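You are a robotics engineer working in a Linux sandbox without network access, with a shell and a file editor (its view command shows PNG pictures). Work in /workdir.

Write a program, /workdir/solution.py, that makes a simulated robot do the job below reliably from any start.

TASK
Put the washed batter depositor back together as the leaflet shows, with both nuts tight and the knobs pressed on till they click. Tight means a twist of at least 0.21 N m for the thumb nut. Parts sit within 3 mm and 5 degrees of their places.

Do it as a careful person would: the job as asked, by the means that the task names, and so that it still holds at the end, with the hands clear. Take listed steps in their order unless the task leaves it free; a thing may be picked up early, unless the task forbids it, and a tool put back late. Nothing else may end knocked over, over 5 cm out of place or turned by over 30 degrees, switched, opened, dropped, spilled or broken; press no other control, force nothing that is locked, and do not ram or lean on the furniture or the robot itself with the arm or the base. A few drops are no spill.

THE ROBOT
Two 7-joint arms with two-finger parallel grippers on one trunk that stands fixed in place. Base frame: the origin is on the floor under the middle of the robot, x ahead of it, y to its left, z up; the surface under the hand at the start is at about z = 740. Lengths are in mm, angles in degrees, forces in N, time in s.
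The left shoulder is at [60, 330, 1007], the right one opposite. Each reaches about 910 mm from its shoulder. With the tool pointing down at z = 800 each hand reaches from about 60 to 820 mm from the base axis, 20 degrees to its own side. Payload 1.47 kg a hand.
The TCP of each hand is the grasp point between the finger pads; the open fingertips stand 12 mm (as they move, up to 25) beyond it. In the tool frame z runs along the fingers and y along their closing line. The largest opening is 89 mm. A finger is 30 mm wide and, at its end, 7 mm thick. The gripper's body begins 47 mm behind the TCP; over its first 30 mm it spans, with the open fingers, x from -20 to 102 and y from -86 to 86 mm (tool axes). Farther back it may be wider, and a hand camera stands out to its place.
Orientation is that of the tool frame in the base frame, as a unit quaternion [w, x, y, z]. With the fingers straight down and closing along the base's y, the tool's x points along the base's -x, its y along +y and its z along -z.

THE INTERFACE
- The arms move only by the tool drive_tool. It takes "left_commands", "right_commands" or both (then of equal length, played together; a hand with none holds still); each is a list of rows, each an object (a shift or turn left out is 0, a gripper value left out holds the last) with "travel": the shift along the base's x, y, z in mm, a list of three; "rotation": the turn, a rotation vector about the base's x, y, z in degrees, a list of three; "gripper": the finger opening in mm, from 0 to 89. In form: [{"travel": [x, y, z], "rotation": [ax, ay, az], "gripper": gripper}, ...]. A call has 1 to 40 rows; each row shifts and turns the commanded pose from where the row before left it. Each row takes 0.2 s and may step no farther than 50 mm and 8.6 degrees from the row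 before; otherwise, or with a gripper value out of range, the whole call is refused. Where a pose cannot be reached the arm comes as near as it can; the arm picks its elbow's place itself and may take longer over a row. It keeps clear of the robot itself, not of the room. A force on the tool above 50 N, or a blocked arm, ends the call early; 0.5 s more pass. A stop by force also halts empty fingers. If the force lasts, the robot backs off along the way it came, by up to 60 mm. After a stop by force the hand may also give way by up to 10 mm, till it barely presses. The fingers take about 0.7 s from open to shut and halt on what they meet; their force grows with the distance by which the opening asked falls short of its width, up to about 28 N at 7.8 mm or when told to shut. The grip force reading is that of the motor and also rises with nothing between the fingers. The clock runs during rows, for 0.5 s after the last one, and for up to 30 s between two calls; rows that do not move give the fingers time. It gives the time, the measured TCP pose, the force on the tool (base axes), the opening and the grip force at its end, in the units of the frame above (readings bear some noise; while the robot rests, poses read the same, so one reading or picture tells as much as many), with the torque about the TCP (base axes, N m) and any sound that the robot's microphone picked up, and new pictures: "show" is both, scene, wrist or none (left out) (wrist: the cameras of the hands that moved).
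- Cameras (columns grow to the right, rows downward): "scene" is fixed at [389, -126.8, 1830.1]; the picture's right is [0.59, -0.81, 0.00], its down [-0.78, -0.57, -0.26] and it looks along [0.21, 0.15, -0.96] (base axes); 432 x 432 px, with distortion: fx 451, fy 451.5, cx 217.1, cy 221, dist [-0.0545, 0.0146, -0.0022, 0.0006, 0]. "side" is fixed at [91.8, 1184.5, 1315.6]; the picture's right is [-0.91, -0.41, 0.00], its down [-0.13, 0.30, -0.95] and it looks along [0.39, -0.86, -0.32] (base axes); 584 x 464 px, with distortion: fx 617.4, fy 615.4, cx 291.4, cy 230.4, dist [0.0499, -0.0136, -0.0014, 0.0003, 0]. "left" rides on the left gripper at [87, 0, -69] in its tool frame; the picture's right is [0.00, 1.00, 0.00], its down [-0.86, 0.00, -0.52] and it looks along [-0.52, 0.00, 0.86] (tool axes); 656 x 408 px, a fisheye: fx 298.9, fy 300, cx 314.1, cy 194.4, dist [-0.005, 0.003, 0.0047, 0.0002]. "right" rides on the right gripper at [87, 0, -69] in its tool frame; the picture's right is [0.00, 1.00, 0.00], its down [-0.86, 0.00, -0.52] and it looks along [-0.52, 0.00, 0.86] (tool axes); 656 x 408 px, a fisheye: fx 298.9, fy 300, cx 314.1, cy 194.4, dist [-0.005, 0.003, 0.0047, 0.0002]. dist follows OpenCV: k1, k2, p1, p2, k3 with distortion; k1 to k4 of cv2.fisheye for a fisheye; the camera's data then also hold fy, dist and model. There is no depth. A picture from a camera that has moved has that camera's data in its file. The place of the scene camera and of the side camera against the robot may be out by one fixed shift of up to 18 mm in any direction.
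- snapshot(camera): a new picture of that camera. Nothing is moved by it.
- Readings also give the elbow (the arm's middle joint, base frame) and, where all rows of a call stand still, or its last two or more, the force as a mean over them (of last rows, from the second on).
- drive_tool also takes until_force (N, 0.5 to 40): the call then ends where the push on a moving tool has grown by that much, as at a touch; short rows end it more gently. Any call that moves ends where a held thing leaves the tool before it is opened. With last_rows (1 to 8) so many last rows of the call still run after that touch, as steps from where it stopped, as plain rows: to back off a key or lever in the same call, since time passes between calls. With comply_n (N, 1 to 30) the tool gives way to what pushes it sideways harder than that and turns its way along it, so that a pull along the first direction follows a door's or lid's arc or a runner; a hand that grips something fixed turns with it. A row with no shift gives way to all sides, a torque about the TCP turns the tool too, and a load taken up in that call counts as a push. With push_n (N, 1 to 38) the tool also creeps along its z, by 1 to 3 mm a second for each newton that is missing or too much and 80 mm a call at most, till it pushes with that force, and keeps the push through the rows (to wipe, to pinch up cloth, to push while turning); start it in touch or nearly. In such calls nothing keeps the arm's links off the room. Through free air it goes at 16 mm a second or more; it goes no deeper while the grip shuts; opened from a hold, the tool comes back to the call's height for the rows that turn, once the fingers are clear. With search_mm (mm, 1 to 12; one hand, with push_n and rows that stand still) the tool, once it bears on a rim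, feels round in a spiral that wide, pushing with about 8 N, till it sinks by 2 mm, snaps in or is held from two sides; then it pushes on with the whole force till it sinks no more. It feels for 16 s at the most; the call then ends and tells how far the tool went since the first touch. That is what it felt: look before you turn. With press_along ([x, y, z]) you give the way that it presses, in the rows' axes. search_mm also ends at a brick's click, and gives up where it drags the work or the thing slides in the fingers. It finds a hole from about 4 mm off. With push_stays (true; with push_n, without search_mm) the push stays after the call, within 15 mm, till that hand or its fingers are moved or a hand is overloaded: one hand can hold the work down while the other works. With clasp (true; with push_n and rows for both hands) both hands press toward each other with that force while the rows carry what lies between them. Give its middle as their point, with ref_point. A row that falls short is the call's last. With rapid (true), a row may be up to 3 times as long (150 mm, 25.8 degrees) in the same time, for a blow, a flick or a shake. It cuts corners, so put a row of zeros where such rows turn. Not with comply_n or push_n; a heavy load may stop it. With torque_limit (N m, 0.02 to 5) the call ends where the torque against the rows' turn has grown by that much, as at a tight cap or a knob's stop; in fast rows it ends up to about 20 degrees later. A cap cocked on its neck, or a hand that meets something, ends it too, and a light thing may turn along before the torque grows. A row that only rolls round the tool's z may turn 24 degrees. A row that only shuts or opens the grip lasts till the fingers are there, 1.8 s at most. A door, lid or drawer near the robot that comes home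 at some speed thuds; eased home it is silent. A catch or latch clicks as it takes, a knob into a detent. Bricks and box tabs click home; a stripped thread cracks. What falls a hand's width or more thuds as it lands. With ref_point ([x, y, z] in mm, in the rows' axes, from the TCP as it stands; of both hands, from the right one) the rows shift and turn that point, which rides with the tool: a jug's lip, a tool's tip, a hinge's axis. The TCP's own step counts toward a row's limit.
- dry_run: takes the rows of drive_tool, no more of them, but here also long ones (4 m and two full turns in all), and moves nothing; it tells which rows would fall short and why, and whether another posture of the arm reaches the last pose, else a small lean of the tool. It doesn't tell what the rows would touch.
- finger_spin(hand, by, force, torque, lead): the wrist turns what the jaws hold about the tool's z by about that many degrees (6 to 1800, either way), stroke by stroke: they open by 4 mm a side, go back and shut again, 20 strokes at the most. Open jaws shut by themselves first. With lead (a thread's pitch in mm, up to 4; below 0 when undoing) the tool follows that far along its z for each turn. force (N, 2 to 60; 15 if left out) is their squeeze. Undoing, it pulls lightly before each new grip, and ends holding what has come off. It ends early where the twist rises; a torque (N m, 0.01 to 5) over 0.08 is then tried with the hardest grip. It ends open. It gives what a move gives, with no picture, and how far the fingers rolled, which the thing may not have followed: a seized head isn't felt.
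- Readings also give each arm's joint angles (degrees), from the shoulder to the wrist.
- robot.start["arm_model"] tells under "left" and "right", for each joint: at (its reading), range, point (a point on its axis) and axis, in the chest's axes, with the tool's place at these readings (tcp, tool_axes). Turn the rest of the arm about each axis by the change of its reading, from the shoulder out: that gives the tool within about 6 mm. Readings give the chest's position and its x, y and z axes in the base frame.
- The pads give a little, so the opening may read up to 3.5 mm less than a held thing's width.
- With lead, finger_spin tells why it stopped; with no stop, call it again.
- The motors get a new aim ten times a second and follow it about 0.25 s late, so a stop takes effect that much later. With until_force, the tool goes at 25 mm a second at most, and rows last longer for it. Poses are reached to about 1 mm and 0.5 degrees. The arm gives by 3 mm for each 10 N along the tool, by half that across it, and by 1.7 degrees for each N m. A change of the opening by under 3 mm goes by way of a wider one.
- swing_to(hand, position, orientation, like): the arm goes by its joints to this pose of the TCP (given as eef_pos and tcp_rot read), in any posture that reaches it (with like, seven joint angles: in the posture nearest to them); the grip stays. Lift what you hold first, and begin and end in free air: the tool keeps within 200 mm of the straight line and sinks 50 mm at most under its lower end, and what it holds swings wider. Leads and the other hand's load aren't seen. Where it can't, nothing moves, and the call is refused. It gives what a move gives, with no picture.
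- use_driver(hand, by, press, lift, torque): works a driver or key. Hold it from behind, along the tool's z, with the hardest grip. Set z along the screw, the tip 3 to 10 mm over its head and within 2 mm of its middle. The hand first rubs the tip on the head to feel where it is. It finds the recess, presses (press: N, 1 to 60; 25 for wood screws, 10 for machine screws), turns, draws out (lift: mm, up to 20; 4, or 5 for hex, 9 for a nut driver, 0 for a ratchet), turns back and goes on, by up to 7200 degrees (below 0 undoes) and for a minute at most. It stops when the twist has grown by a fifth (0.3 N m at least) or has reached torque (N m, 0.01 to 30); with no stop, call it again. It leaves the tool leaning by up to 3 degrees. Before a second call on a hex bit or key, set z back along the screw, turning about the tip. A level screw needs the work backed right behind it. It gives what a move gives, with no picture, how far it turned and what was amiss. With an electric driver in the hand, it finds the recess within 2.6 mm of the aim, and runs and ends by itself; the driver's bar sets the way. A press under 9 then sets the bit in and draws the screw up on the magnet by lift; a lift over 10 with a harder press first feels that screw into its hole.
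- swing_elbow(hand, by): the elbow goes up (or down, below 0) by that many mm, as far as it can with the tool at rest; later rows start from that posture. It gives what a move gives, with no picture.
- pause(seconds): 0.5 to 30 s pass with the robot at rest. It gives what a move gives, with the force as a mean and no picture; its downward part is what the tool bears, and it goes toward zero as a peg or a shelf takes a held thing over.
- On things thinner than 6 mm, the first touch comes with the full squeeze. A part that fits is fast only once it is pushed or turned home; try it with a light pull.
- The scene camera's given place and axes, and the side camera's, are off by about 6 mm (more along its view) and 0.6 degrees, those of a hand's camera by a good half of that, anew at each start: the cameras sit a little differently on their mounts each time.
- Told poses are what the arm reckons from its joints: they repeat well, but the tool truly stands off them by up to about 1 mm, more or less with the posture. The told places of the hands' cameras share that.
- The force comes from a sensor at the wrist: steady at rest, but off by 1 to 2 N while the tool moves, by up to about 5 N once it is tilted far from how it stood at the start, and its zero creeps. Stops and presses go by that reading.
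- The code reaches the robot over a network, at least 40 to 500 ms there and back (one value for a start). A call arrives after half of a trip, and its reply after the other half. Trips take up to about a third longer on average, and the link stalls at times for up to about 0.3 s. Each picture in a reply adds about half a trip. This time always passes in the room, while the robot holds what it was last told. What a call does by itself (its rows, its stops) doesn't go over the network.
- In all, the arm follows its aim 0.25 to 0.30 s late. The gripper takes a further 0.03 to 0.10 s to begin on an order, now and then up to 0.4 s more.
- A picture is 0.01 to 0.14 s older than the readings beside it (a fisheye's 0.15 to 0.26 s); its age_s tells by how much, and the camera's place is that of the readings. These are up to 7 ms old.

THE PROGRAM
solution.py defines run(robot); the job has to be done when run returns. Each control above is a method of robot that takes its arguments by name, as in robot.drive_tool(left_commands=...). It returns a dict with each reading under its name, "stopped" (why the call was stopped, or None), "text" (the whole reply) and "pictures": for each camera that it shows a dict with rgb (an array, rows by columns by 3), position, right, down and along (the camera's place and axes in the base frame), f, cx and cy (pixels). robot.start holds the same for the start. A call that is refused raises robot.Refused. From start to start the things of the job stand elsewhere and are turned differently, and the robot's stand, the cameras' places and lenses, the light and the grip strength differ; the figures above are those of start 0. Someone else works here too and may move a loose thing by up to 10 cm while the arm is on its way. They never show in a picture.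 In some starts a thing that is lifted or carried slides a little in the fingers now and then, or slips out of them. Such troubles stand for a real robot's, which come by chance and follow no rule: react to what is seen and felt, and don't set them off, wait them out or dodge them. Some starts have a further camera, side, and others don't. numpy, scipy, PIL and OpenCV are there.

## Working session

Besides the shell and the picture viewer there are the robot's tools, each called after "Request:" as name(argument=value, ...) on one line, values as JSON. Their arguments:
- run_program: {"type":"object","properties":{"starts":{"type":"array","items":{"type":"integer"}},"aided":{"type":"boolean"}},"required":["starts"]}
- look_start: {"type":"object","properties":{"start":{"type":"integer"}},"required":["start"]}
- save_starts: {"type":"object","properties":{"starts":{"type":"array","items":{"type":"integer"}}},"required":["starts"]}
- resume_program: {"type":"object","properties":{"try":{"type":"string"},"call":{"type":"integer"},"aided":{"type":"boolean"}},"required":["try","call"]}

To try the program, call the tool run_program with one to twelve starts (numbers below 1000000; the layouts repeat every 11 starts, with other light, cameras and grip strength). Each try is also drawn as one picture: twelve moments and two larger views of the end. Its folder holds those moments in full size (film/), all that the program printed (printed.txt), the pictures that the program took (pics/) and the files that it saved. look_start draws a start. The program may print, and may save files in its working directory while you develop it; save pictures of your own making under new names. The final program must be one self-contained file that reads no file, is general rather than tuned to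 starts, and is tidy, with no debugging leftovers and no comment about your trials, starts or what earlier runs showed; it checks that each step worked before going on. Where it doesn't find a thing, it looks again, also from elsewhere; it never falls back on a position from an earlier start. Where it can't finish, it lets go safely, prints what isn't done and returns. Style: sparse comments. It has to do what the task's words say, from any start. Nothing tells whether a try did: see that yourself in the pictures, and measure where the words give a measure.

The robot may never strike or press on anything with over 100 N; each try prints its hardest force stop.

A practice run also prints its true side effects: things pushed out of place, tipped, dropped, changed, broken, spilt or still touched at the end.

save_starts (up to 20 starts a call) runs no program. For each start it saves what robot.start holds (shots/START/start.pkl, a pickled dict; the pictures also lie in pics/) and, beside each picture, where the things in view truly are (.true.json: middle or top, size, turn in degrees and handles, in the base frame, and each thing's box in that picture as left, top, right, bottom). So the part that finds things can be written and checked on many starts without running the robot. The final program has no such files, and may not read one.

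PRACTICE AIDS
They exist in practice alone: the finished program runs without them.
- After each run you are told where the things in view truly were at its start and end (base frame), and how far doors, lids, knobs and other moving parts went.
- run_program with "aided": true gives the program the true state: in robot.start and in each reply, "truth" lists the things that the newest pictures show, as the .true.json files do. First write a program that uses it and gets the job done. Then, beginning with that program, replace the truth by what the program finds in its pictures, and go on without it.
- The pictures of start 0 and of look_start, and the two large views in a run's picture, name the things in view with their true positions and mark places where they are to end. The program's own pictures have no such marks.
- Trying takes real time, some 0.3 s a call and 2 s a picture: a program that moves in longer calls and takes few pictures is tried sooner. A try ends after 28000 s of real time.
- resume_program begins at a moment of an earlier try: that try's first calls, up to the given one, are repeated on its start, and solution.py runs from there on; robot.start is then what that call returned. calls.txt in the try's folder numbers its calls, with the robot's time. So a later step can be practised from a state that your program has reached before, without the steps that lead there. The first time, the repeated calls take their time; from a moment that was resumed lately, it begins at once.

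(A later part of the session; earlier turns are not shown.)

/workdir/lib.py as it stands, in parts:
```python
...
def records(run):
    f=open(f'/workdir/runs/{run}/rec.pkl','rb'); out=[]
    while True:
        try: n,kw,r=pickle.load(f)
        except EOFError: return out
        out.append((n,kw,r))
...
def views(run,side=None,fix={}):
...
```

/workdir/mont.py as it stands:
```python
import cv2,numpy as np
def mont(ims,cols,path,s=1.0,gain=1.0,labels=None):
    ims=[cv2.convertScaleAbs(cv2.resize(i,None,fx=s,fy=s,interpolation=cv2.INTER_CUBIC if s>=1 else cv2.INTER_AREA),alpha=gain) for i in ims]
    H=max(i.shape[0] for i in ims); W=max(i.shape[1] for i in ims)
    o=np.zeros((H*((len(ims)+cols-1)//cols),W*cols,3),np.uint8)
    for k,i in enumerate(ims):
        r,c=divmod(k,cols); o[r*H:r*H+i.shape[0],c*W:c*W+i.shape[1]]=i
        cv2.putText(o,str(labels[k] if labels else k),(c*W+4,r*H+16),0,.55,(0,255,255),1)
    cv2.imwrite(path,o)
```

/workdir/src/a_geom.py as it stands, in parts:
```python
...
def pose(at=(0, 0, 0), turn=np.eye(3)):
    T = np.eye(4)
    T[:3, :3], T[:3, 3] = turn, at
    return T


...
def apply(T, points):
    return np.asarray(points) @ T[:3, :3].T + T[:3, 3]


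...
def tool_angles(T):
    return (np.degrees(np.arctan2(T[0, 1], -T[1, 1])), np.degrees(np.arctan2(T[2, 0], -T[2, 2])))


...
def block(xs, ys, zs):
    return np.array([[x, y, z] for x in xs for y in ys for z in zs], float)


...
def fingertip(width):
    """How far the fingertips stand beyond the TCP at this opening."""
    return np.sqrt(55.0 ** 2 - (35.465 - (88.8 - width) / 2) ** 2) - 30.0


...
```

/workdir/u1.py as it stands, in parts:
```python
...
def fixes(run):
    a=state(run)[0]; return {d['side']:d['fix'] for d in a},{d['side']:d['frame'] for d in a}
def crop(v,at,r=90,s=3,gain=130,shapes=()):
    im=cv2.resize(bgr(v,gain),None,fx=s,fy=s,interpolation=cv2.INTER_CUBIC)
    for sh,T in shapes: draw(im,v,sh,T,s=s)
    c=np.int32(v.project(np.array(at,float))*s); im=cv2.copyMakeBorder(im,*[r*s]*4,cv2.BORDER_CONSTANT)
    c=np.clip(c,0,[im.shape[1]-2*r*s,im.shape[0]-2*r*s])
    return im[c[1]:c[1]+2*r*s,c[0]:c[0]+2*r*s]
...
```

View /workdir/v/a.png

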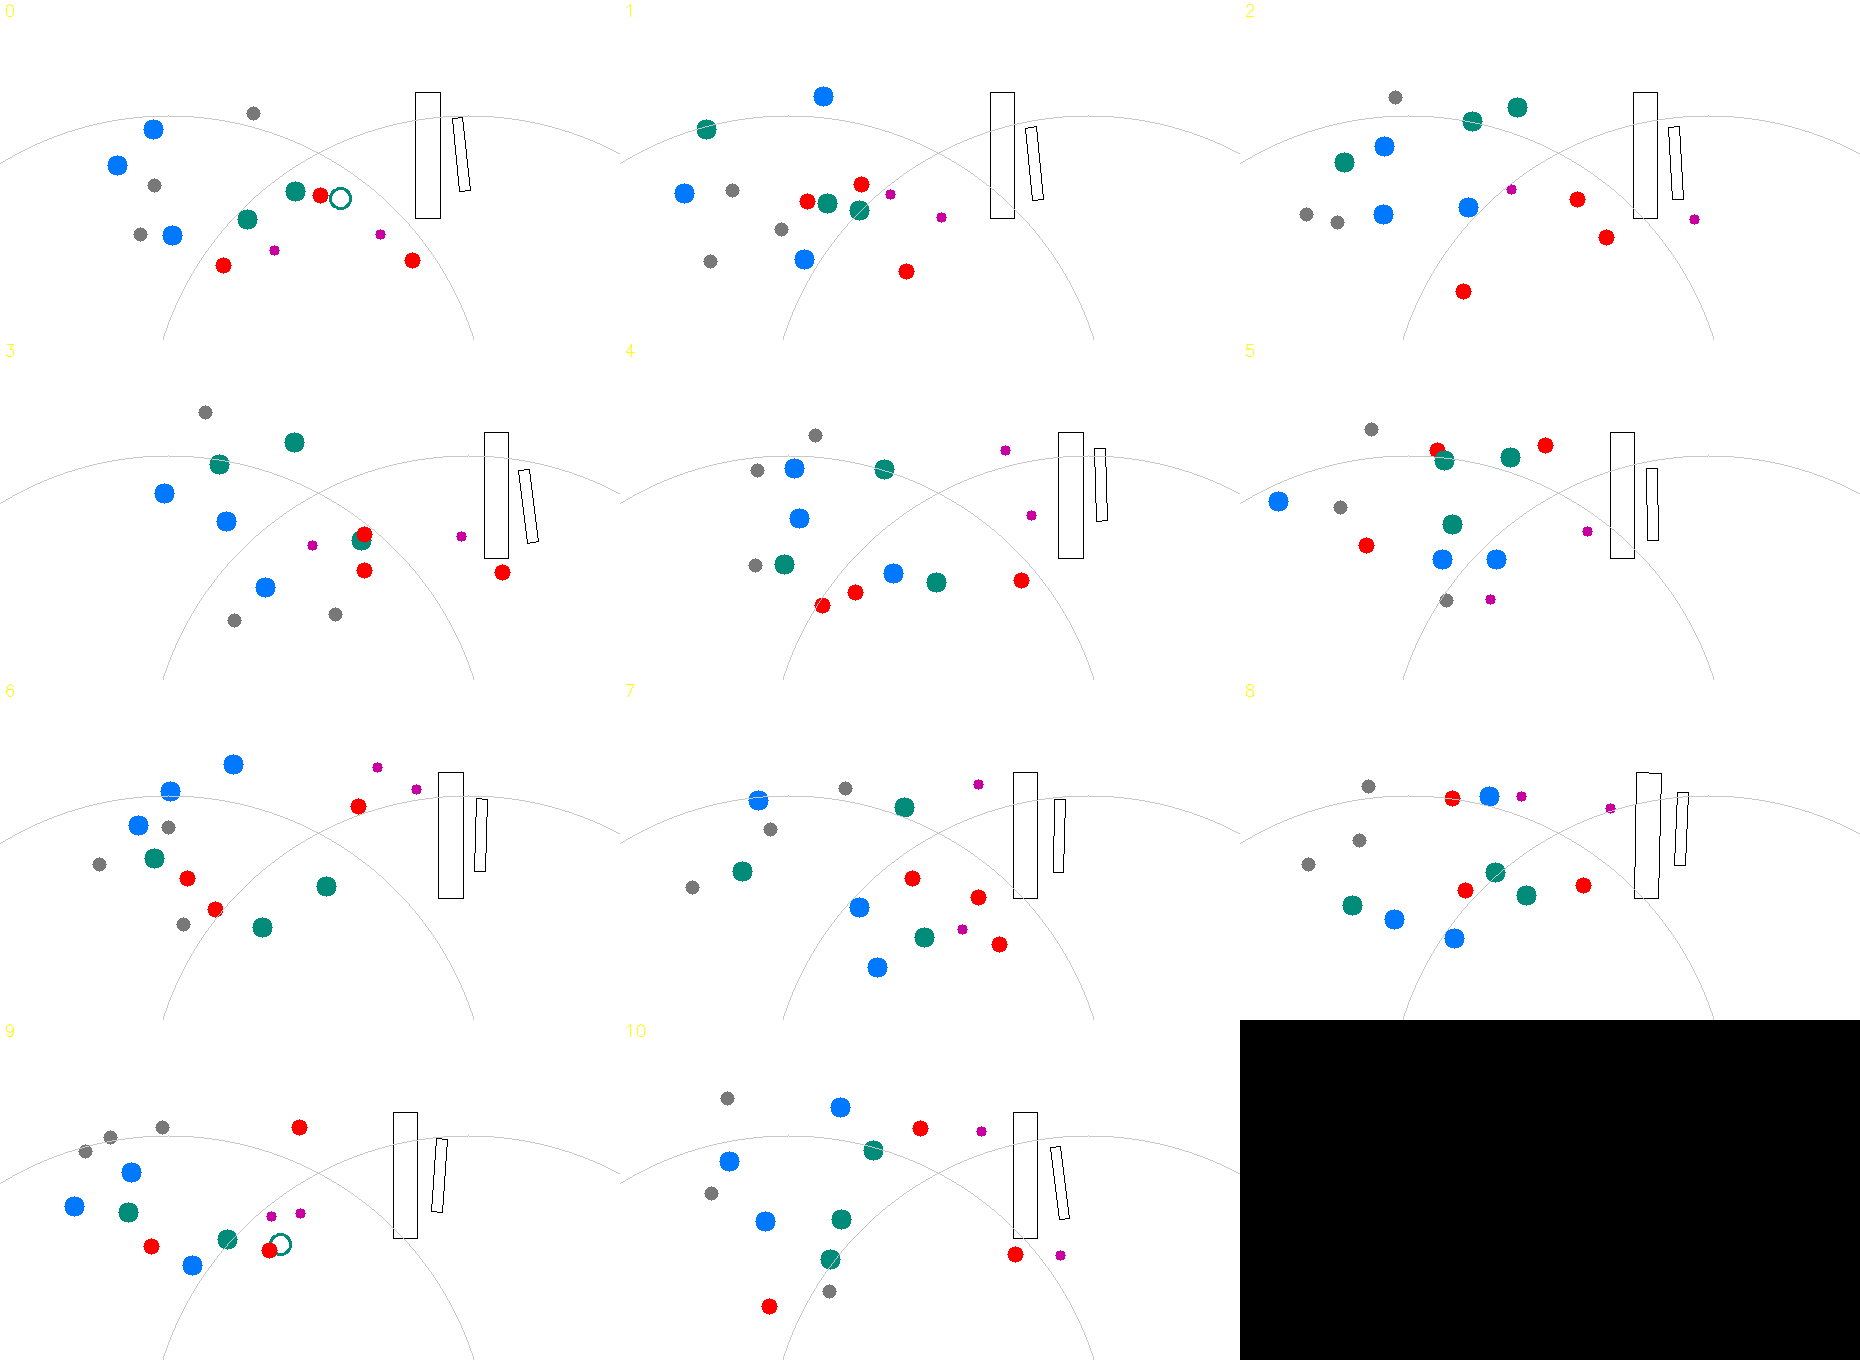

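```bash
cd /workdir && grep -h "lowered\|searched\|turned\|pulled\|spun\|pressed\|check \|  grip\|in hand" runs/014_start2/log.txt runs/015_start2/log.txt | cut -c1-150 | head -70; echo; for r in runs/016_start*; do echo $r; grep -h "  grip ring" -A1 $r/log.txt | cut -c1-120; done
```

```text
356   grip nut 27.7 27.1 [0.9 0.4 0.3]
356   in hand [ 0.13  0.13 -0.27] 0.18 1.0
360   in hand [ 0.14  0.04 -0.29] -0.3 0.79
367   lowered [ 0.78 -0.69  0.42] [1.  0.2 0.6]
368   turned [ 0.98 -2.39  7.72] [-0.18  0.07  0.01] [ -0.8  36.2  18.9  77.6 -11.5  67.9 -70.9]
369   pulled [ 0.98 -2.29  7.72] [-0.11  0.1  -0.02]
370   spun [ 1.18 -1.69  3.32] None
371   spun [ 0.38 -1.59  1.62] None
372   spun [ 0.68 -1.39  1.12] the twist at the wrist rose to the torque asked for
375   check [ 0.38  0.03 -0.7 ] 0.86
389   grip nut 27.2 27.8 [ 0.1 -0.3  0.9]
389   in hand [ 0.17 -0.07 -0.33] 0.06 1.0
394   in hand [-0.09  0.01  0.23] 0.15 0.8
401   lowered [ 0.99 -0.74 -0.43] [ 3.2 -2.1 -0.8]
402   turned [ 0.89 -0.64  6.87] [0.04 0.11 0.04] [ 40.5  51.  -31.6  56.4  24.1  78.3  66.6]
403   pulled [ 0.89 -0.64  6.87] [0.04 0.06 0.  ]
404   spun [ 0.89 -1.14  3.47] None
405   spun [ 0.69 -0.94  0.67] None
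406   spun [ 0.39 -0.64  0.07] the twist at the wrist rose to the torque asked for
409   check [ 0.48 -0.43  0.25] 0.76
423   grip piston 14.8 24.5 [ 0.9  0.6 -0.3]
423   in hand [-1.05  0.28 -0.03] -0.25 0.58
428   in hand [ 1.87  0.01 -0.5 ] -0.54 0.57
436   lowered [ 0.41 -0.18 -1.06] [0.8 0.7 0.4]
439   check [-4.12 -4.71  1.32] 0.37
455   grip piston 14.8 22.9 [ 1.2  0.8 -0.3]
455   in hand [-0.64  0.16 -0.46] 0.03 0.57
460   in hand [ 1.07 -0.29 -0.23] -0.32 0.49
468   lowered [ 0.25 -0.46 -0.65] [1.  0.3 0.4]
471   check [ 2.04 -0.91  8.19] 0.36
490   grip piston 14.8 22.6 [1.1 0.1 0.1]
490   in hand [ 0.1   0.01 -0.02] -0.36 0.41
496   in hand [ 0.2  -0.03 -0.48] 0.36 0.29
504   lowered [ 0.85 -0.34 -1.09] [1.7 0.1 0.4]
507   check [ 0.93 -2.79  3.63] 0.5
523   grip bar 24.1 24.8 [0.3 0.1 1.1]
523   in hand [ 0.37  0.13 -0.35] -0.95 0.71
529   in hand [-0.37  0.04  0.11] 0.53 0.81
536   lowered [ 0.34  0.53 -0.33] [-0.3 -0.4  5.8]
539   check [0.19 0.12 0.06] 0.79
557   grip knob 23.5 27.5 [0.4 0.3 0.9]
557   in hand [-0.91 -0.03  1.15] -0.36 0.88
562   in hand [-0.05  0.09 -0.11] 0.28 0.98
569   lowered [ 0.72 -0.7  -0.3 ] [0.7 0.  1.5]
570   pressed [ 0.02  0.2  -0.4 ] [0.8 0.2 1.3]
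571   pressed [ 1.22  0.8  -0.5 ] [-1.3 -0.9 15.9]
572   pressed [ 3.02  1.6  -3.2 ] [-2.3 -1.8 27.3]
575   check [ 0.53  0.99 -0.66] 0.94
587   grip knob 24.1 23.0 [0.8 0.2 1. ]
587   in hand [-0.94 -0.13  0.11] -0.46 0.76
592   in hand [ 0.    0.16 -0.18] 0.2 0.95
599   lowered [-0.24  0.2  -1.02] [1.5 0.2 5.3]
600   pressed [ 0.56 -0.1  -1.02] [1.2 0.3 1.8]
601   pressed [ 1.06  0.4  -1.12] [-1.2 -1.3 15.7]
602   pressed [ 2.36  1.2  -3.62] [-1.8 -2.3 26.9]
605   check [ 0.13  0.81 -0.81] 0.89
618   grip knob 23.5 27.4 [0.9 0.  1.5]
618   in hand [-0.26 -0.02  0.25] 0.03 0.83
622   in hand [-0.41 -0.02  0.33] -0.02 0.91
629   lowered [-0.44 -0.12 -0.31] [ 1.1 -0.4  1.6]
632   check [-0.58  0.45  0.38] 1.0
646   grip knob 23.5 22.6 [1.  0.4 0. ]
646   in hand [-0.54 -0.02  0.68] -0.35 0.35
651   in hand [ 0.23  0.01 -0.22] -0.14 0.96
658   lowered [0.89 0.06 0.41] [0.1 0.  5.6]
659   pressed [ 1.29 -0.04  0.31] [ 1.  -0.2  1. ]
660   pressed [ 1.39 -0.34  0.41] [-2.1  1.4 17.3]
661   pressed [ 3.09 -0.14 -1.79] [-5.6  2.  32.7]
664   check [ 1.42  0.34 -0.56] 0.94

runs/016_start0
runs/016_start1
152   grip ring 37.2 6.7 [ 0.1  0.1 -0.1]
152   in hand [ 0.65 -0.   -0.75] -0.09 0.99
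--
188   grip ring 34.0 0.7 [ 0.4 -1.4  1.9]
188   in hand [0.09 0.14 0.15] 0.1 0.15
--
231   grip ring 34.0 0.1 [ 0.3 -0.8  1.4]
231   in hand [ 0.12  0.02 -0.11] 0.07 0.17
runs/016_start3
165   grip ring 36.8 8.3 [ 0.4  0.2 -0.2]
165   in hand [-0.63 -0.03 -0.46] 0.11 0.96
--
192   grip ring 36.4 8.6 [0.3 0.1 0.1]
192   in hand [-0.17  0.06 -1.24] -0.19 0.84
--
218   grip ring 37.2 11.3 [ 0.4 -0.2 -0.3]
218   in hand [ 0.2   0.03 -0.82] -0.18 0.8
runs/016_start4
188   grip ring 36.1 8.9 [ 0.  -0.2  0. ]
188   in hand [ 0.66  0.   -0.99] -0.04 1.0
--
217   grip ring 36.5 8.7 [ 0.2  0.  -0.4]
217   in hand [-0.36  0.01 -0.01] 0.01 0.98
--
253   grip ring 37.2 10.7 [ 0.1 -0.1 -0.1]
253   in hand [-0.9   0.01  0.57] -0.08 0.89
runs/016_start5
180   grip ring 36.1 5.1 [-0.3  0.  -0.1]
180   in hand [ 0.31 -0.01 -0.69] 0.2 0.99
--
210   grip ring 37.2 7.7 [-0.4 -0.1 -0.2]
210   in hand [-0.07  0.03 -0.2 ] 0.02 0.94
--
237   grip ring 33.9 0.0 [-1.   1.1  1.4]
237   in hand [ 0.38 -0.41 -0.07] 0.01 0.87
runs/016_start6
152   grip ring 37.2 8.1 [0.1 0.  0. ]
152   in hand [-0.27 -0.01  0.09] -0.06 0.91
--
193   grip ring 36.3 7.5 [0.2 0.3 0. ]
193   in hand [-0.29 -0.08 -0.25] 0.5 0.96
--
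221   grip ring 36.7 8.2 [-0.6 -0.2 -0.9]
221   in hand [ 0.15 -0.02 -1.1 ] -0.19 0.99
```

```bash
cd /workdir && n=$(grep -n "  turned" runs/014_start2/log.txt | head -1 | cut -d: -f2 | cut -d' ' -f1); ./C 014 $((n-3)) $((n+7)); grep -h "snap" runs/015_start2/log.txt | cut -c1-400; grep -h "cpu" runs/01[1-6]*/log.txt; grep -h "^[0-9]* cal" runs/016*/log.txt
```

```text
365     drive l 2  [676.4, 193.5, 922.3] F [0.8, 0.2, -0.4] w 27.7 27.4 E 265  
366     drive l 2  [676.3, 192.2, 923.4] F [0.8, 0.3, -0.3] w 27.7 27.7 E 265  
367     drive l 12 {'until_force': 4} [677.4, 192.2, 910.9] F [1.0, 0.2, 0.6] w 27.2 26.9 E 263 stopped in row 11 (left hand): TOUCH 
367   lowered [ 0.78 -0.69  0.42] [1.  0.2 0.6]
368     drive l 12 {'push_n': 4, 'press_along': [0, 0, -1]} [677.6, 190.5, 910.2] F [1.9, -1.6, 3.1] w 27.2 26.5 E 315  
368   turned [ 0.98 -2.39  7.72] [-0.18  0.07  0.01] [ -0.8  36.2  18.9  77.6 -11.5  67.9 -70.9]
369     drive l 6 {'until_force': 3} [677.6, 190.6, 910.2] F [1.8, -1.7, 0.2] w 27.2 27.1 E 315 stopped in row 2 (left hand): TOUCH 
369   pulled [ 0.98 -2.29  7.72] [-0.11  0.1  -0.02]
370     finge l 0 {'by': 1800, 'lead': 1.25, 'torque': 0.3} [677.8, 191.2, 905.8] F [1.2, 0.5, 0.2] w 41.2 0.1 E 339  ['fingers rolled: 1000.0', 'strokes: 7']
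370   spun [ 1.18 -1.69  3.32] None
371     finge l 0 {'by': 1800, 'lead': 1.25, 'torque': 0.3} [677.0, 191.3, 904.1] F [0.9, 0.8, 0.3] w 41.7 0.1 E 337  ['fingers rolled: 890.0', 'strokes: 6']
371   spun [ 0.38 -1.59  1.62] None
372     finge l 0 {'by': 1800, 'lead': 1.25, 'torque': 0.3} [677.3, 191.5, 903.6] F [0.8, 0.4, 0.1] w 41.7 0.1 E 299 the twist at the wrist rose to the torque asked for ['fingers rolled: 109.0', 'strokes: 3', 'stopped: the twist at the wrist rose to the torque asked for']
372   spun [ 0.68 -1.39  1.12] the twist at the wrist rose to the torque asked for
373     drive l 1  [677.5, 191.5, 903.5] F [1.0, 0.6, 0.2] w 34.4 0.0 E 299  
374     drive l 4  [677.9, 191.3, 948.1] F [1.1, 0.3, -0.5] w 34.4 0.0 E 300  
375     drive l 2 {'show': 'wrist'} [677.8, 191.5, 948.0] F [1.0, 0.6, 0.1] w 34.4 0.1 E 300  
375   check [ 0.38  0.03 -0.7 ] 0.86
375 CHECKPOINT nut 1 850.8
375 plan nut [569.5  -99.95 748.82] 0.0 right 1.89 [0. 0.] 39 -122.0 [127.5   0. ]
569     drive r 18 {'until_force': 6.0} [682.1, 10.8, 938.0] F [0.7, 0.0, 1.5] w 23.5 27.1 E -197 stopped in row 18 (right hand): the force on the tool changed by as much as was asked; the commanded pose now lies on the row's line, as far along as the tool got ['heard: snap', "stopped in row 18 (right hand): the force on the tool changed by as much as was asked; the commanded pose now lies on the 
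599     drive r 18 {'until_force': 6.0} [677.9, 71.0, 938.8] F [1.5, 0.2, 5.3] w 24.1 23.1 E -156  ['heard: snap']
658     drive l 18 {'until_force': 6.0} [677.8, 133.0, 935.2] F [0.1, 0.0, 5.6] w 23.5 27.4 E 265  ['heard: snap']
380 cpu 28.57
376 cpu 2.83
379 cpu 3.53
522 cpu 14.37
664 cpu 22.39
125 cpu 30.87
626 cpu 87.15
392 cpu 74.5
286 cpu 36.29
263 cpu 53.29
396 cpu 60.72
26 cal [ 1.65 -1.96 -1.71] [677.29  20.45 740.22] 0.05 0.93
50 cal [ 3.56 -0.75 -4.78] [677.75  20.33 740.2 ] 0.01 0.92
24 cal [-0.05  1.    0.75] [677.7  121.4  740.41] -0.01 0.91
50 cal [3.03 0.32 0.67] [677.69 121.3  740.47] -0.2 0.94
28 cal [-0.42  1.16 -2.11] [ 676.64 -129.06  740.45] 0.25 0.91
56 cal [-2.05  0.37 -2.26] [ 677.19 -129.43  739.83] 0.22 0.93
25 cal [ 3.07 -0.66  4.93] [677.04 -29.53 739.66] 0.14 0.92
49 cal [-0.91  3.06 -1.5 ] [677.05 -29.6  740.25] 0.04 0.91
25 cal [-0.09 -0.15  7.26] [677.8  120.04 740.57] 0.05 0.89
49 cal [ 2.13  1.37 16.11] [677.11 120.24 739.32] 0.06 0.92
25 cal [ 1.59  1.57 -5.84] [678.16 -29.62 740.44] 0.07 0.95
49 cal [ 2.    1.45 -0.69] [678.42 -30.14 740.37] 0.08 0.92
```

```bash
cd /workdir && cat > w2.py <<'E'
from u1 import *
run='016_start4'; fx,F=fixes(run); V=views(run,None,fx)
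print([v.call for v in V[-5:]])
ims=[crop(v,at,75,3,170) for v,at in((V[-1],(803,332,760)),(V[-4],(742,316,775)),(V[-3],(742,316,775)))]
mont(ims,3,'v/a.png')
E
python3 w2.py; ./C 016_start4 276 290 | head -20
```

```text
[267, 272, 275, 283, 286]
276     drive l 2  [737.0, 314.6, 840.8] F [0.0, 0.2, -0.1] w 49.0 0.1 E 299  
277     drive l 2  [736.7, 314.3, 839.8] F [0.1, 0.0, -0.1] w 49.0 0.1 E 299  
278     drive l 2  [736.8, 314.6, 840.9] F [0.3, 0.3, -0.1] w 49.0 0.1 E 300  
279     drive l 2  [736.8, 314.7, 839.8] F [0.2, 0.0, -0.2] w 49.0 0.0 E 299  
280     drive l 4 {'until_force': 5} [736.8, 314.7, 820.6] F [-0.2, 0.1, 0.0] w 49.0 0.1 E 299  
281     drive l 2  [737.0, 314.7, 817.4] F [0.2, 0.0, -0.3] w 49.0 0.0 E 297  
282     drive l 1  [737.1, 314.7, 817.7] F [0.2, 0.0, -0.1] w 38.0 27.9 E 298  
283     drive l 2 {'show': 'wrist'} [737.1, 314.7, 817.7] F [0.4, 0.0, -0.2] w 38.0 27.3 E 298  
283   grip barrel 38.0 27.3 [ 0.4  0.  -0.2]
283   in hand [ 0.15 -0.    0.09] -0.39 0.84
284     drive l 4  [736.6, 314.7, 847.8] F [0.3, 0.1, -0.4] w 38.0 27.0 E 300  
285     drive l 6  [736.6, 313.9, 1000.8] F [0.3, 0.0, -0.1] w 29.3 0.1 E 316 stopped in row 6 (left hand): the held thing left the tool; the commanded pose is now the measured one ['heard: thud', 'stopped in row 6 (left hand): the held thing left the tool; the commanded pose is now the measured one']
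285 TROUBLE stopped in row 6 (left hand): the held thing left the tool; the commanded pose is now the measured one
286     drive l 2 {'show': 'wrist'} [736.5, 314.0, 1000.6] F [0.3, 0.1, -0.1] w 29.3 0.0 E 316  
286 Traceback (most recent call last):
286 cpu 36.29
```

View /workdir/v/a.png

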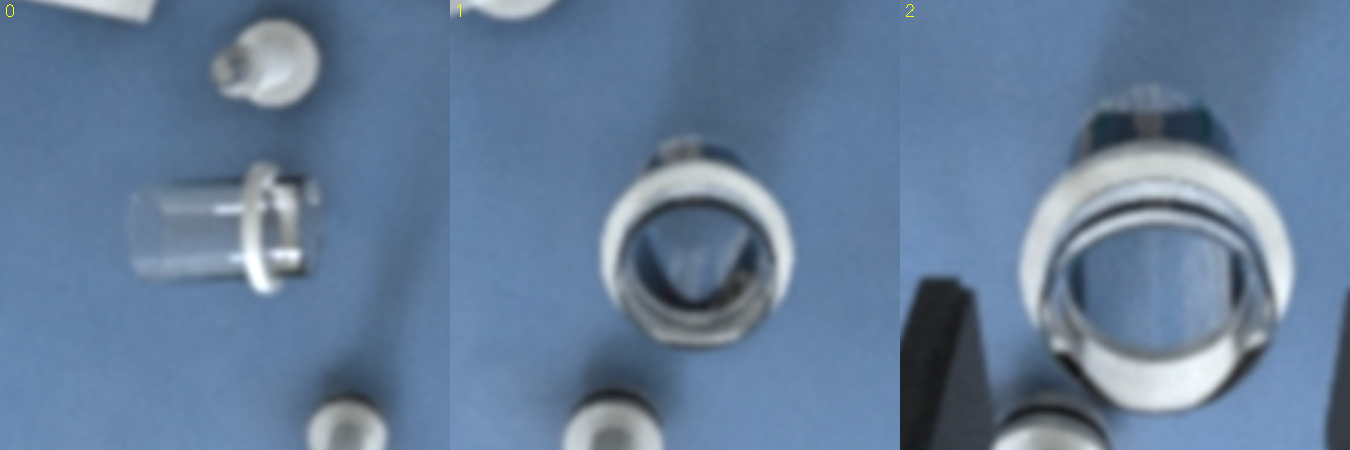

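```bash
cd /workdir && grep -h "plan ring" runs/016_start1/log.txt runs/016_start5/log.txt| cut -c1-150; ./C 016_start1 183 188 | cut -c1-150;  ./C 016_start1 226 231 | cut -c1-150; ./C 016_start5 231 237 | cut -c1-150;  ./C 016_start1 148 152 | cut -c1-150; cat > w2.py <<'E'
from u1 import *
ims=[]
for run,c in(('016_start1',188),('016_start1',231),('016_start5',237)):
    fx,F=fixes(run); V={v.call:v for v in views(run,None,fx)}; v=V[c]
    ims.append(crop(v,apply(v.tool,[0,0,22]),100,2,200))
mont(ims,3,'v/a.png')
E
python3 w2.py
```

```text
137 plan ring [421.75  72.03 743.44] 0.0 left 0.04 [-105.    0.] 48 -62.0 [-127.5    0. ]
140 plan ring [421.79  71.63 743.47] 0.0 left 0.0 [-105.    0.] 48 -62.0 [-127.5    0. ]
167 plan ring [614.09 170.27 743.44] 0.0 left 2.36 [ 0. 12.] 48 0.0 [-120.   12.]
171 plan ring [614.44 169.73 743.47] 0.0 left 1.6 [ 0. 12.] 48 0.0 [-120.   12.]
205 plan ring [614.86 171.73 743.47] 0.0 left 2.33 [ 0. 12.] 48 62.0 [-112.5   12. ]
208 plan ring [614.34 170.9  743.47] 0.0 left 1.6 [ 0. 12.] 48 62.0 [-112.5   12. ]
213 plan ring [614.34 170.9  743.47] 0.0 left 1.6 [ 0. 12.] 48 62.0 [-112.5   12. ]
216 plan ring [614.57 170.82 743.47] 0.0 left 1.6 [ 0. 12.] 48 62.0 [-112.5   12. ]
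164 plan ring [568.25 421.17 742.95] 0.0 left 0.11 [-97.5   0. ] 48 -62.0 [-127.5    0. ]
169 plan ring [567.72 421.13 742.32] 0.0 left 0.0 [-97.5   0. ] 48 -62.0 [-127.5    0. ]
195 plan ring [776.98 265.14 742.95] 0.0 left 1.91 [-37.5  12. ] 48 0.0 [-120.   12.]
198 plan ring [776.75 264.4  742.32] 0.0 left 0.8 [-37.5  12. ] 48 0.0 [-120.   12.]
220 plan ring [787.17  28.26 742.32] 0.0 right 14.35 [75. 42.] 43 None [-45.  42.]
225 plan ring [787.77  27.95 743.57] 0.0 right 13.32 [75. 42.] 43 None [-45.  42.]
255 plan ring [454.79   0.21 743.57] 0.0 left 0.5 [0. 0.] 48 62.0 [-120.    0.]
183     drive l 2  [619.2, 169.0, 771.0] F [0.0, 0.1, 0.1] w 47.5 0.2 E 231  
184     drive l 2  [619.2, 169.7, 771.3] F [0.2, -0.3, 0.1] w 47.5 0.2 E 231  
185     drive l 2  [618.1, 169.9, 771.6] F [-0.2, -0.1, 0.2] w 47.5 0.0 E 232  
186     drive l 2  [619.0, 169.9, 771.2] F [-0.1, 0.3, 0.0] w 47.5 0.0 E 233  
187     drive l 1  [619.1, 169.3, 772.0] F [0.2, -1.1, 1.7] w 34.0 0.7 E 233  
188     drive l 2 {'show': 'wrist'} [619.0, 169.4, 771.9] F [0.4, -1.4, 1.9] w 34.0 0.7 E 233  
188   grip ring 34.0 0.7 [ 0.4 -1.4  1.9]
188   in hand [0.09 0.14 0.15] 0.1 0.15
226     drive l 2  [618.8, 170.2, 771.5] F [0.1, -0.1, 0.2] w 47.5 0.0 E 236  
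227     drive l 2  [619.3, 171.3, 771.8] F [-0.3, -0.2, -0.2] w 47.5 0.0 E 237  
228     drive l 2  [618.4, 170.8, 771.2] F [0.0, -0.1, 0.0] w 47.5 0.0 E 235  
229     drive l 2  [618.4, 170.8, 771.5] F [0.0, -0.3, 0.1] w 47.5 0.0 E 236  
230     drive l 1  [618.8, 170.6, 772.0] F [0.1, -0.7, 0.9] w 33.6 0.2 E 237  
231     drive l 2 {'show': 'wrist'} [618.8, 170.6, 772.0] F [0.3, -0.8, 1.4] w 34.0 0.1 E 237  
231   grip ring 34.0 0.1 [ 0.3 -0.8  1.4]
231   in hand [ 0.12  0.02 -0.11] 0.07 0.17
231     drive r 2  [784.2, 18.7, 776.1] F [-1.1, 0.5, 1.6] w 43.1 0.1 E -247  
232     drive r 2  [786.3, 17.5, 775.8] F [-1.1, 0.9, 1.5] w 43.1 0.0 E -245  
233     drive r 2  [785.2, 17.6, 775.4] F [-1.3, 1.0, 1.5] w 42.8 0.1 E -247  
234     drive r 2  [785.0, 17.6, 775.0] F [-1.1, 0.8, 1.1] w 42.8 0.0 E -246  
235     drive r 2  [785.6, 17.7, 776.4] F [-1.1, 0.9, 1.3] w 43.1 0.1 E -247  
236     drive r 1  [785.5, 17.7, 776.3] F [-1.0, 0.8, 1.6] w 33.9 0.1 E -247  
237     drive r 2 {'show': 'wrist'} [785.5, 17.7, 776.3] F [-1.0, 1.1, 1.4] w 33.9 0.0 E -247  
237   grip ring 33.9 0.0 [-1.   1.1  1.4]
237   in hand [ 0.38 -0.41 -0.07] 0.01 0.87
148     drive l 2  [422.1, 70.9, 765.4] F [0.3, 0.1, 0.1] w 48.4 0.0 E 256  
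149     drive l 2  [422.1, 71.8, 766.1] F [0.2, 0.1, 0.2] w 48.4 0.1 E 257  
150     drive l 2  [421.5, 70.6, 766.0] F [0.2, 0.0, -0.2] w 48.4 0.0 E 258  
151     drive l 1  [421.4, 70.6, 766.0] F [0.1, 0.3, 0.2] w 37.2 6.9 E 258  
152     drive l 2 {'show': 'wrist'} [421.5, 70.6, 766.0] F [0.1, 0.1, -0.1] w 37.2 6.7 E 258  
152   grip ring 37.2 6.7 [ 0.1  0.1 -0.1]
152   in hand [ 0.65 -0.   -0.75] -0.09 0.99
```

View /workdir/v/a.png

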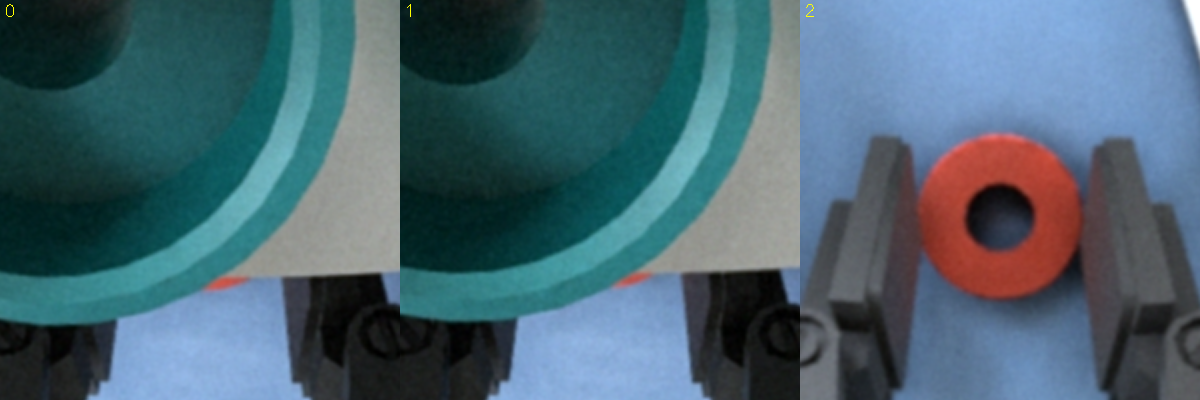

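```bash
cd /workdir && ./C 016_start1 178 182 | cut -c1-170;  ./C 016_start1 223 225 | cut -c1-170; ./C 016_start5 229 230 | cut -c1-170;  ./C 016_start1 145 147 | cut -c1-170; ./C 016_start5 203 210 | cut -c1-170; python3 - <<'E'
from lib import *
for run,c in(('016_start1',183),('016_start5',230),('016_start5',205),('016_start1',147)):
  R=records(run)
  for k in range(c-3,c+1):
    n,kw,r=R[k]
    if kw.get('until_force')==3:
        h='left' if 'left_commands' in kw else 'right'
        T=pose(r[h+'_eef_pos'],Rotation.from_quat(np.roll(r[h+'_tcp_rot'],-1)).as_matrix()); w=r[h+'_width']
        print(run,k,tool_angles(T),apply(T,block((-15.3,15.3),(-w/2-4,w/2+4),[fingertip(w)])),r[h+'_torque'],r[h+'_wrist_force'])
E
```

```text
178     drive l 2  [618.2, 168.9, 782.9] F [-0.1, -0.4, 0.3] w 47.5 0.1 E 234  
179     drive l 2  [619.2, 169.9, 784.2] F [-0.3, 0.1, 0.2] w 47.5 0.0 E 234  
180     drive l 3 {'until_force': 5} [619.5, 170.1, 772.9] F [-0.4, -0.3, 0.1] w 47.5 0.0 E 232  
181     drive l 9 {'until_force': 3.0} [618.8, 170.2, 769.1] F [-0.3, -0.2, 0.8] w 47.5 0.4 E 231 stopped in row 6 (left hand): TOUCH 
182     drive l 2  [618.2, 169.3, 771.1] F [-0.1, -0.2, 0.2] w 47.5 0.1 E 232  
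223     drive l 3 {'until_force': 5} [619.1, 170.9, 772.5] F [-0.2, 0.0, 0.1] w 47.5 0.0 E 236  
224     drive l 9 {'until_force': 3.0} [618.6, 171.0, 769.3] F [-0.3, -0.4, 0.7] w 47.5 0.0 E 236 stopped in row 5 (left hand): TOUCH 
225     drive l 2  [618.5, 170.6, 771.2] F [-0.1, -0.1, 0.2] w 47.5 0.0 E 233  
229     drive r 3 {'until_force': 5} [785.5, 17.7, 774.5] F [-1.0, 0.8, 1.5] w 42.8 0.0 E -247  
230     drive r 9 {'until_force': 3.0} [785.9, 17.1, 773.5] F [1.3, 1.2, 2.1] w 42.8 0.1 E -247 stopped in row 3 (right hand): TOUCH 
145     drive l 9 {'until_force': 3.0} [422.3, 70.8, 763.6] F [0.5, 0.1, 0.4] w 48.4 0.1 E 256 stopped in row 9 (left hand): TOUCH 
146     drive l 2  [421.0, 71.3, 765.7] F [0.3, 0.2, -0.1] w 48.4 0.1 E 257  
147     drive l 2  [421.1, 71.2, 765.7] F [0.1, -0.2, -0.3] w 48.4 0.1 E 258  
203     drive l 9 {'until_force': 3.0} [780.6, 262.0, 764.6] F [-0.3, -0.2, 0.3] w 47.9 0.1 E 277 stopped in row 9 (left hand): TOUCH 
204     drive l 2  [779.8, 260.7, 766.6] F [-0.3, -0.3, 0.0] w 47.9 0.0 E 276  
205     drive l 2  [780.2, 262.1, 767.0] F [-0.2, -0.3, -0.3] w 47.9 0.0 E 277  
206     drive l 2  [781.2, 260.7, 766.7] F [-0.2, -0.2, 0.0] w 47.9 0.1 E 276  
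207     drive l 2  [780.2, 262.0, 766.6] F [-0.2, -0.1, 0.2] w 47.9 0.1 E 276  
208     drive l 2  [780.0, 261.0, 766.5] F [-0.3, -0.3, -0.3] w 47.9 0.1 E 276  
209     drive l 1  [779.9, 260.9, 766.4] F [-0.2, -0.1, -0.3] w 37.2 7.5 E 276  
210     drive l 2 {'show': 'wrist'} [779.9, 260.9, 766.4] F [-0.4, -0.1, -0.2] w 37.2 7.7 E 276  
210   grip ring 37.2 7.7 [-0.4 -0.1 -0.2]
210   in hand [-0.07  0.03 -0.2 ] 0.02 0.94
016_start1 181 (np.float64(-0.11392275586064884), np.float64(11.934063408778588)) [[608.64 197.98 743.47]
 [608.52 142.48 743.46]
 [638.57 197.91 749.8 ]
 [638.46 142.41 749.79]] [0.04, 0.0, -0.01] [-0.3, -0.2, 0.8]
016_start5 230 (np.float64(75.01005142404898), np.float64(41.940375709358676)) [[762.41  27.91 745.82]
 [811.48  14.78 745.66]
 [768.36  49.89 766.27]
 [817.43  36.75 766.12]] [-0.26, 0.06, -0.09] [1.3, 1.2, 2.1]
016_start5 203 (np.float64(-37.66299703228371), np.float64(11.983283713493611)) [[789.62 290.39 739.05]
 [755.46 246.14 738.97]
 [813.31 272.1  745.41]
 [779.15 227.85 745.32]] [0.01, -0.02, 0.02] [-0.3, -0.2, 0.3]
016_start1 145 (np.float64(-104.95362665789098), np.float64(0.16070065505401931)) [[453.48  78.24 740.73]
 [398.99  92.79 740.71]
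 [445.59  48.68 740.81]
 [391.1   63.23 740.79]] [-0.01, 0.07, -0.01] [0.5, 0.1, 0.4]
```

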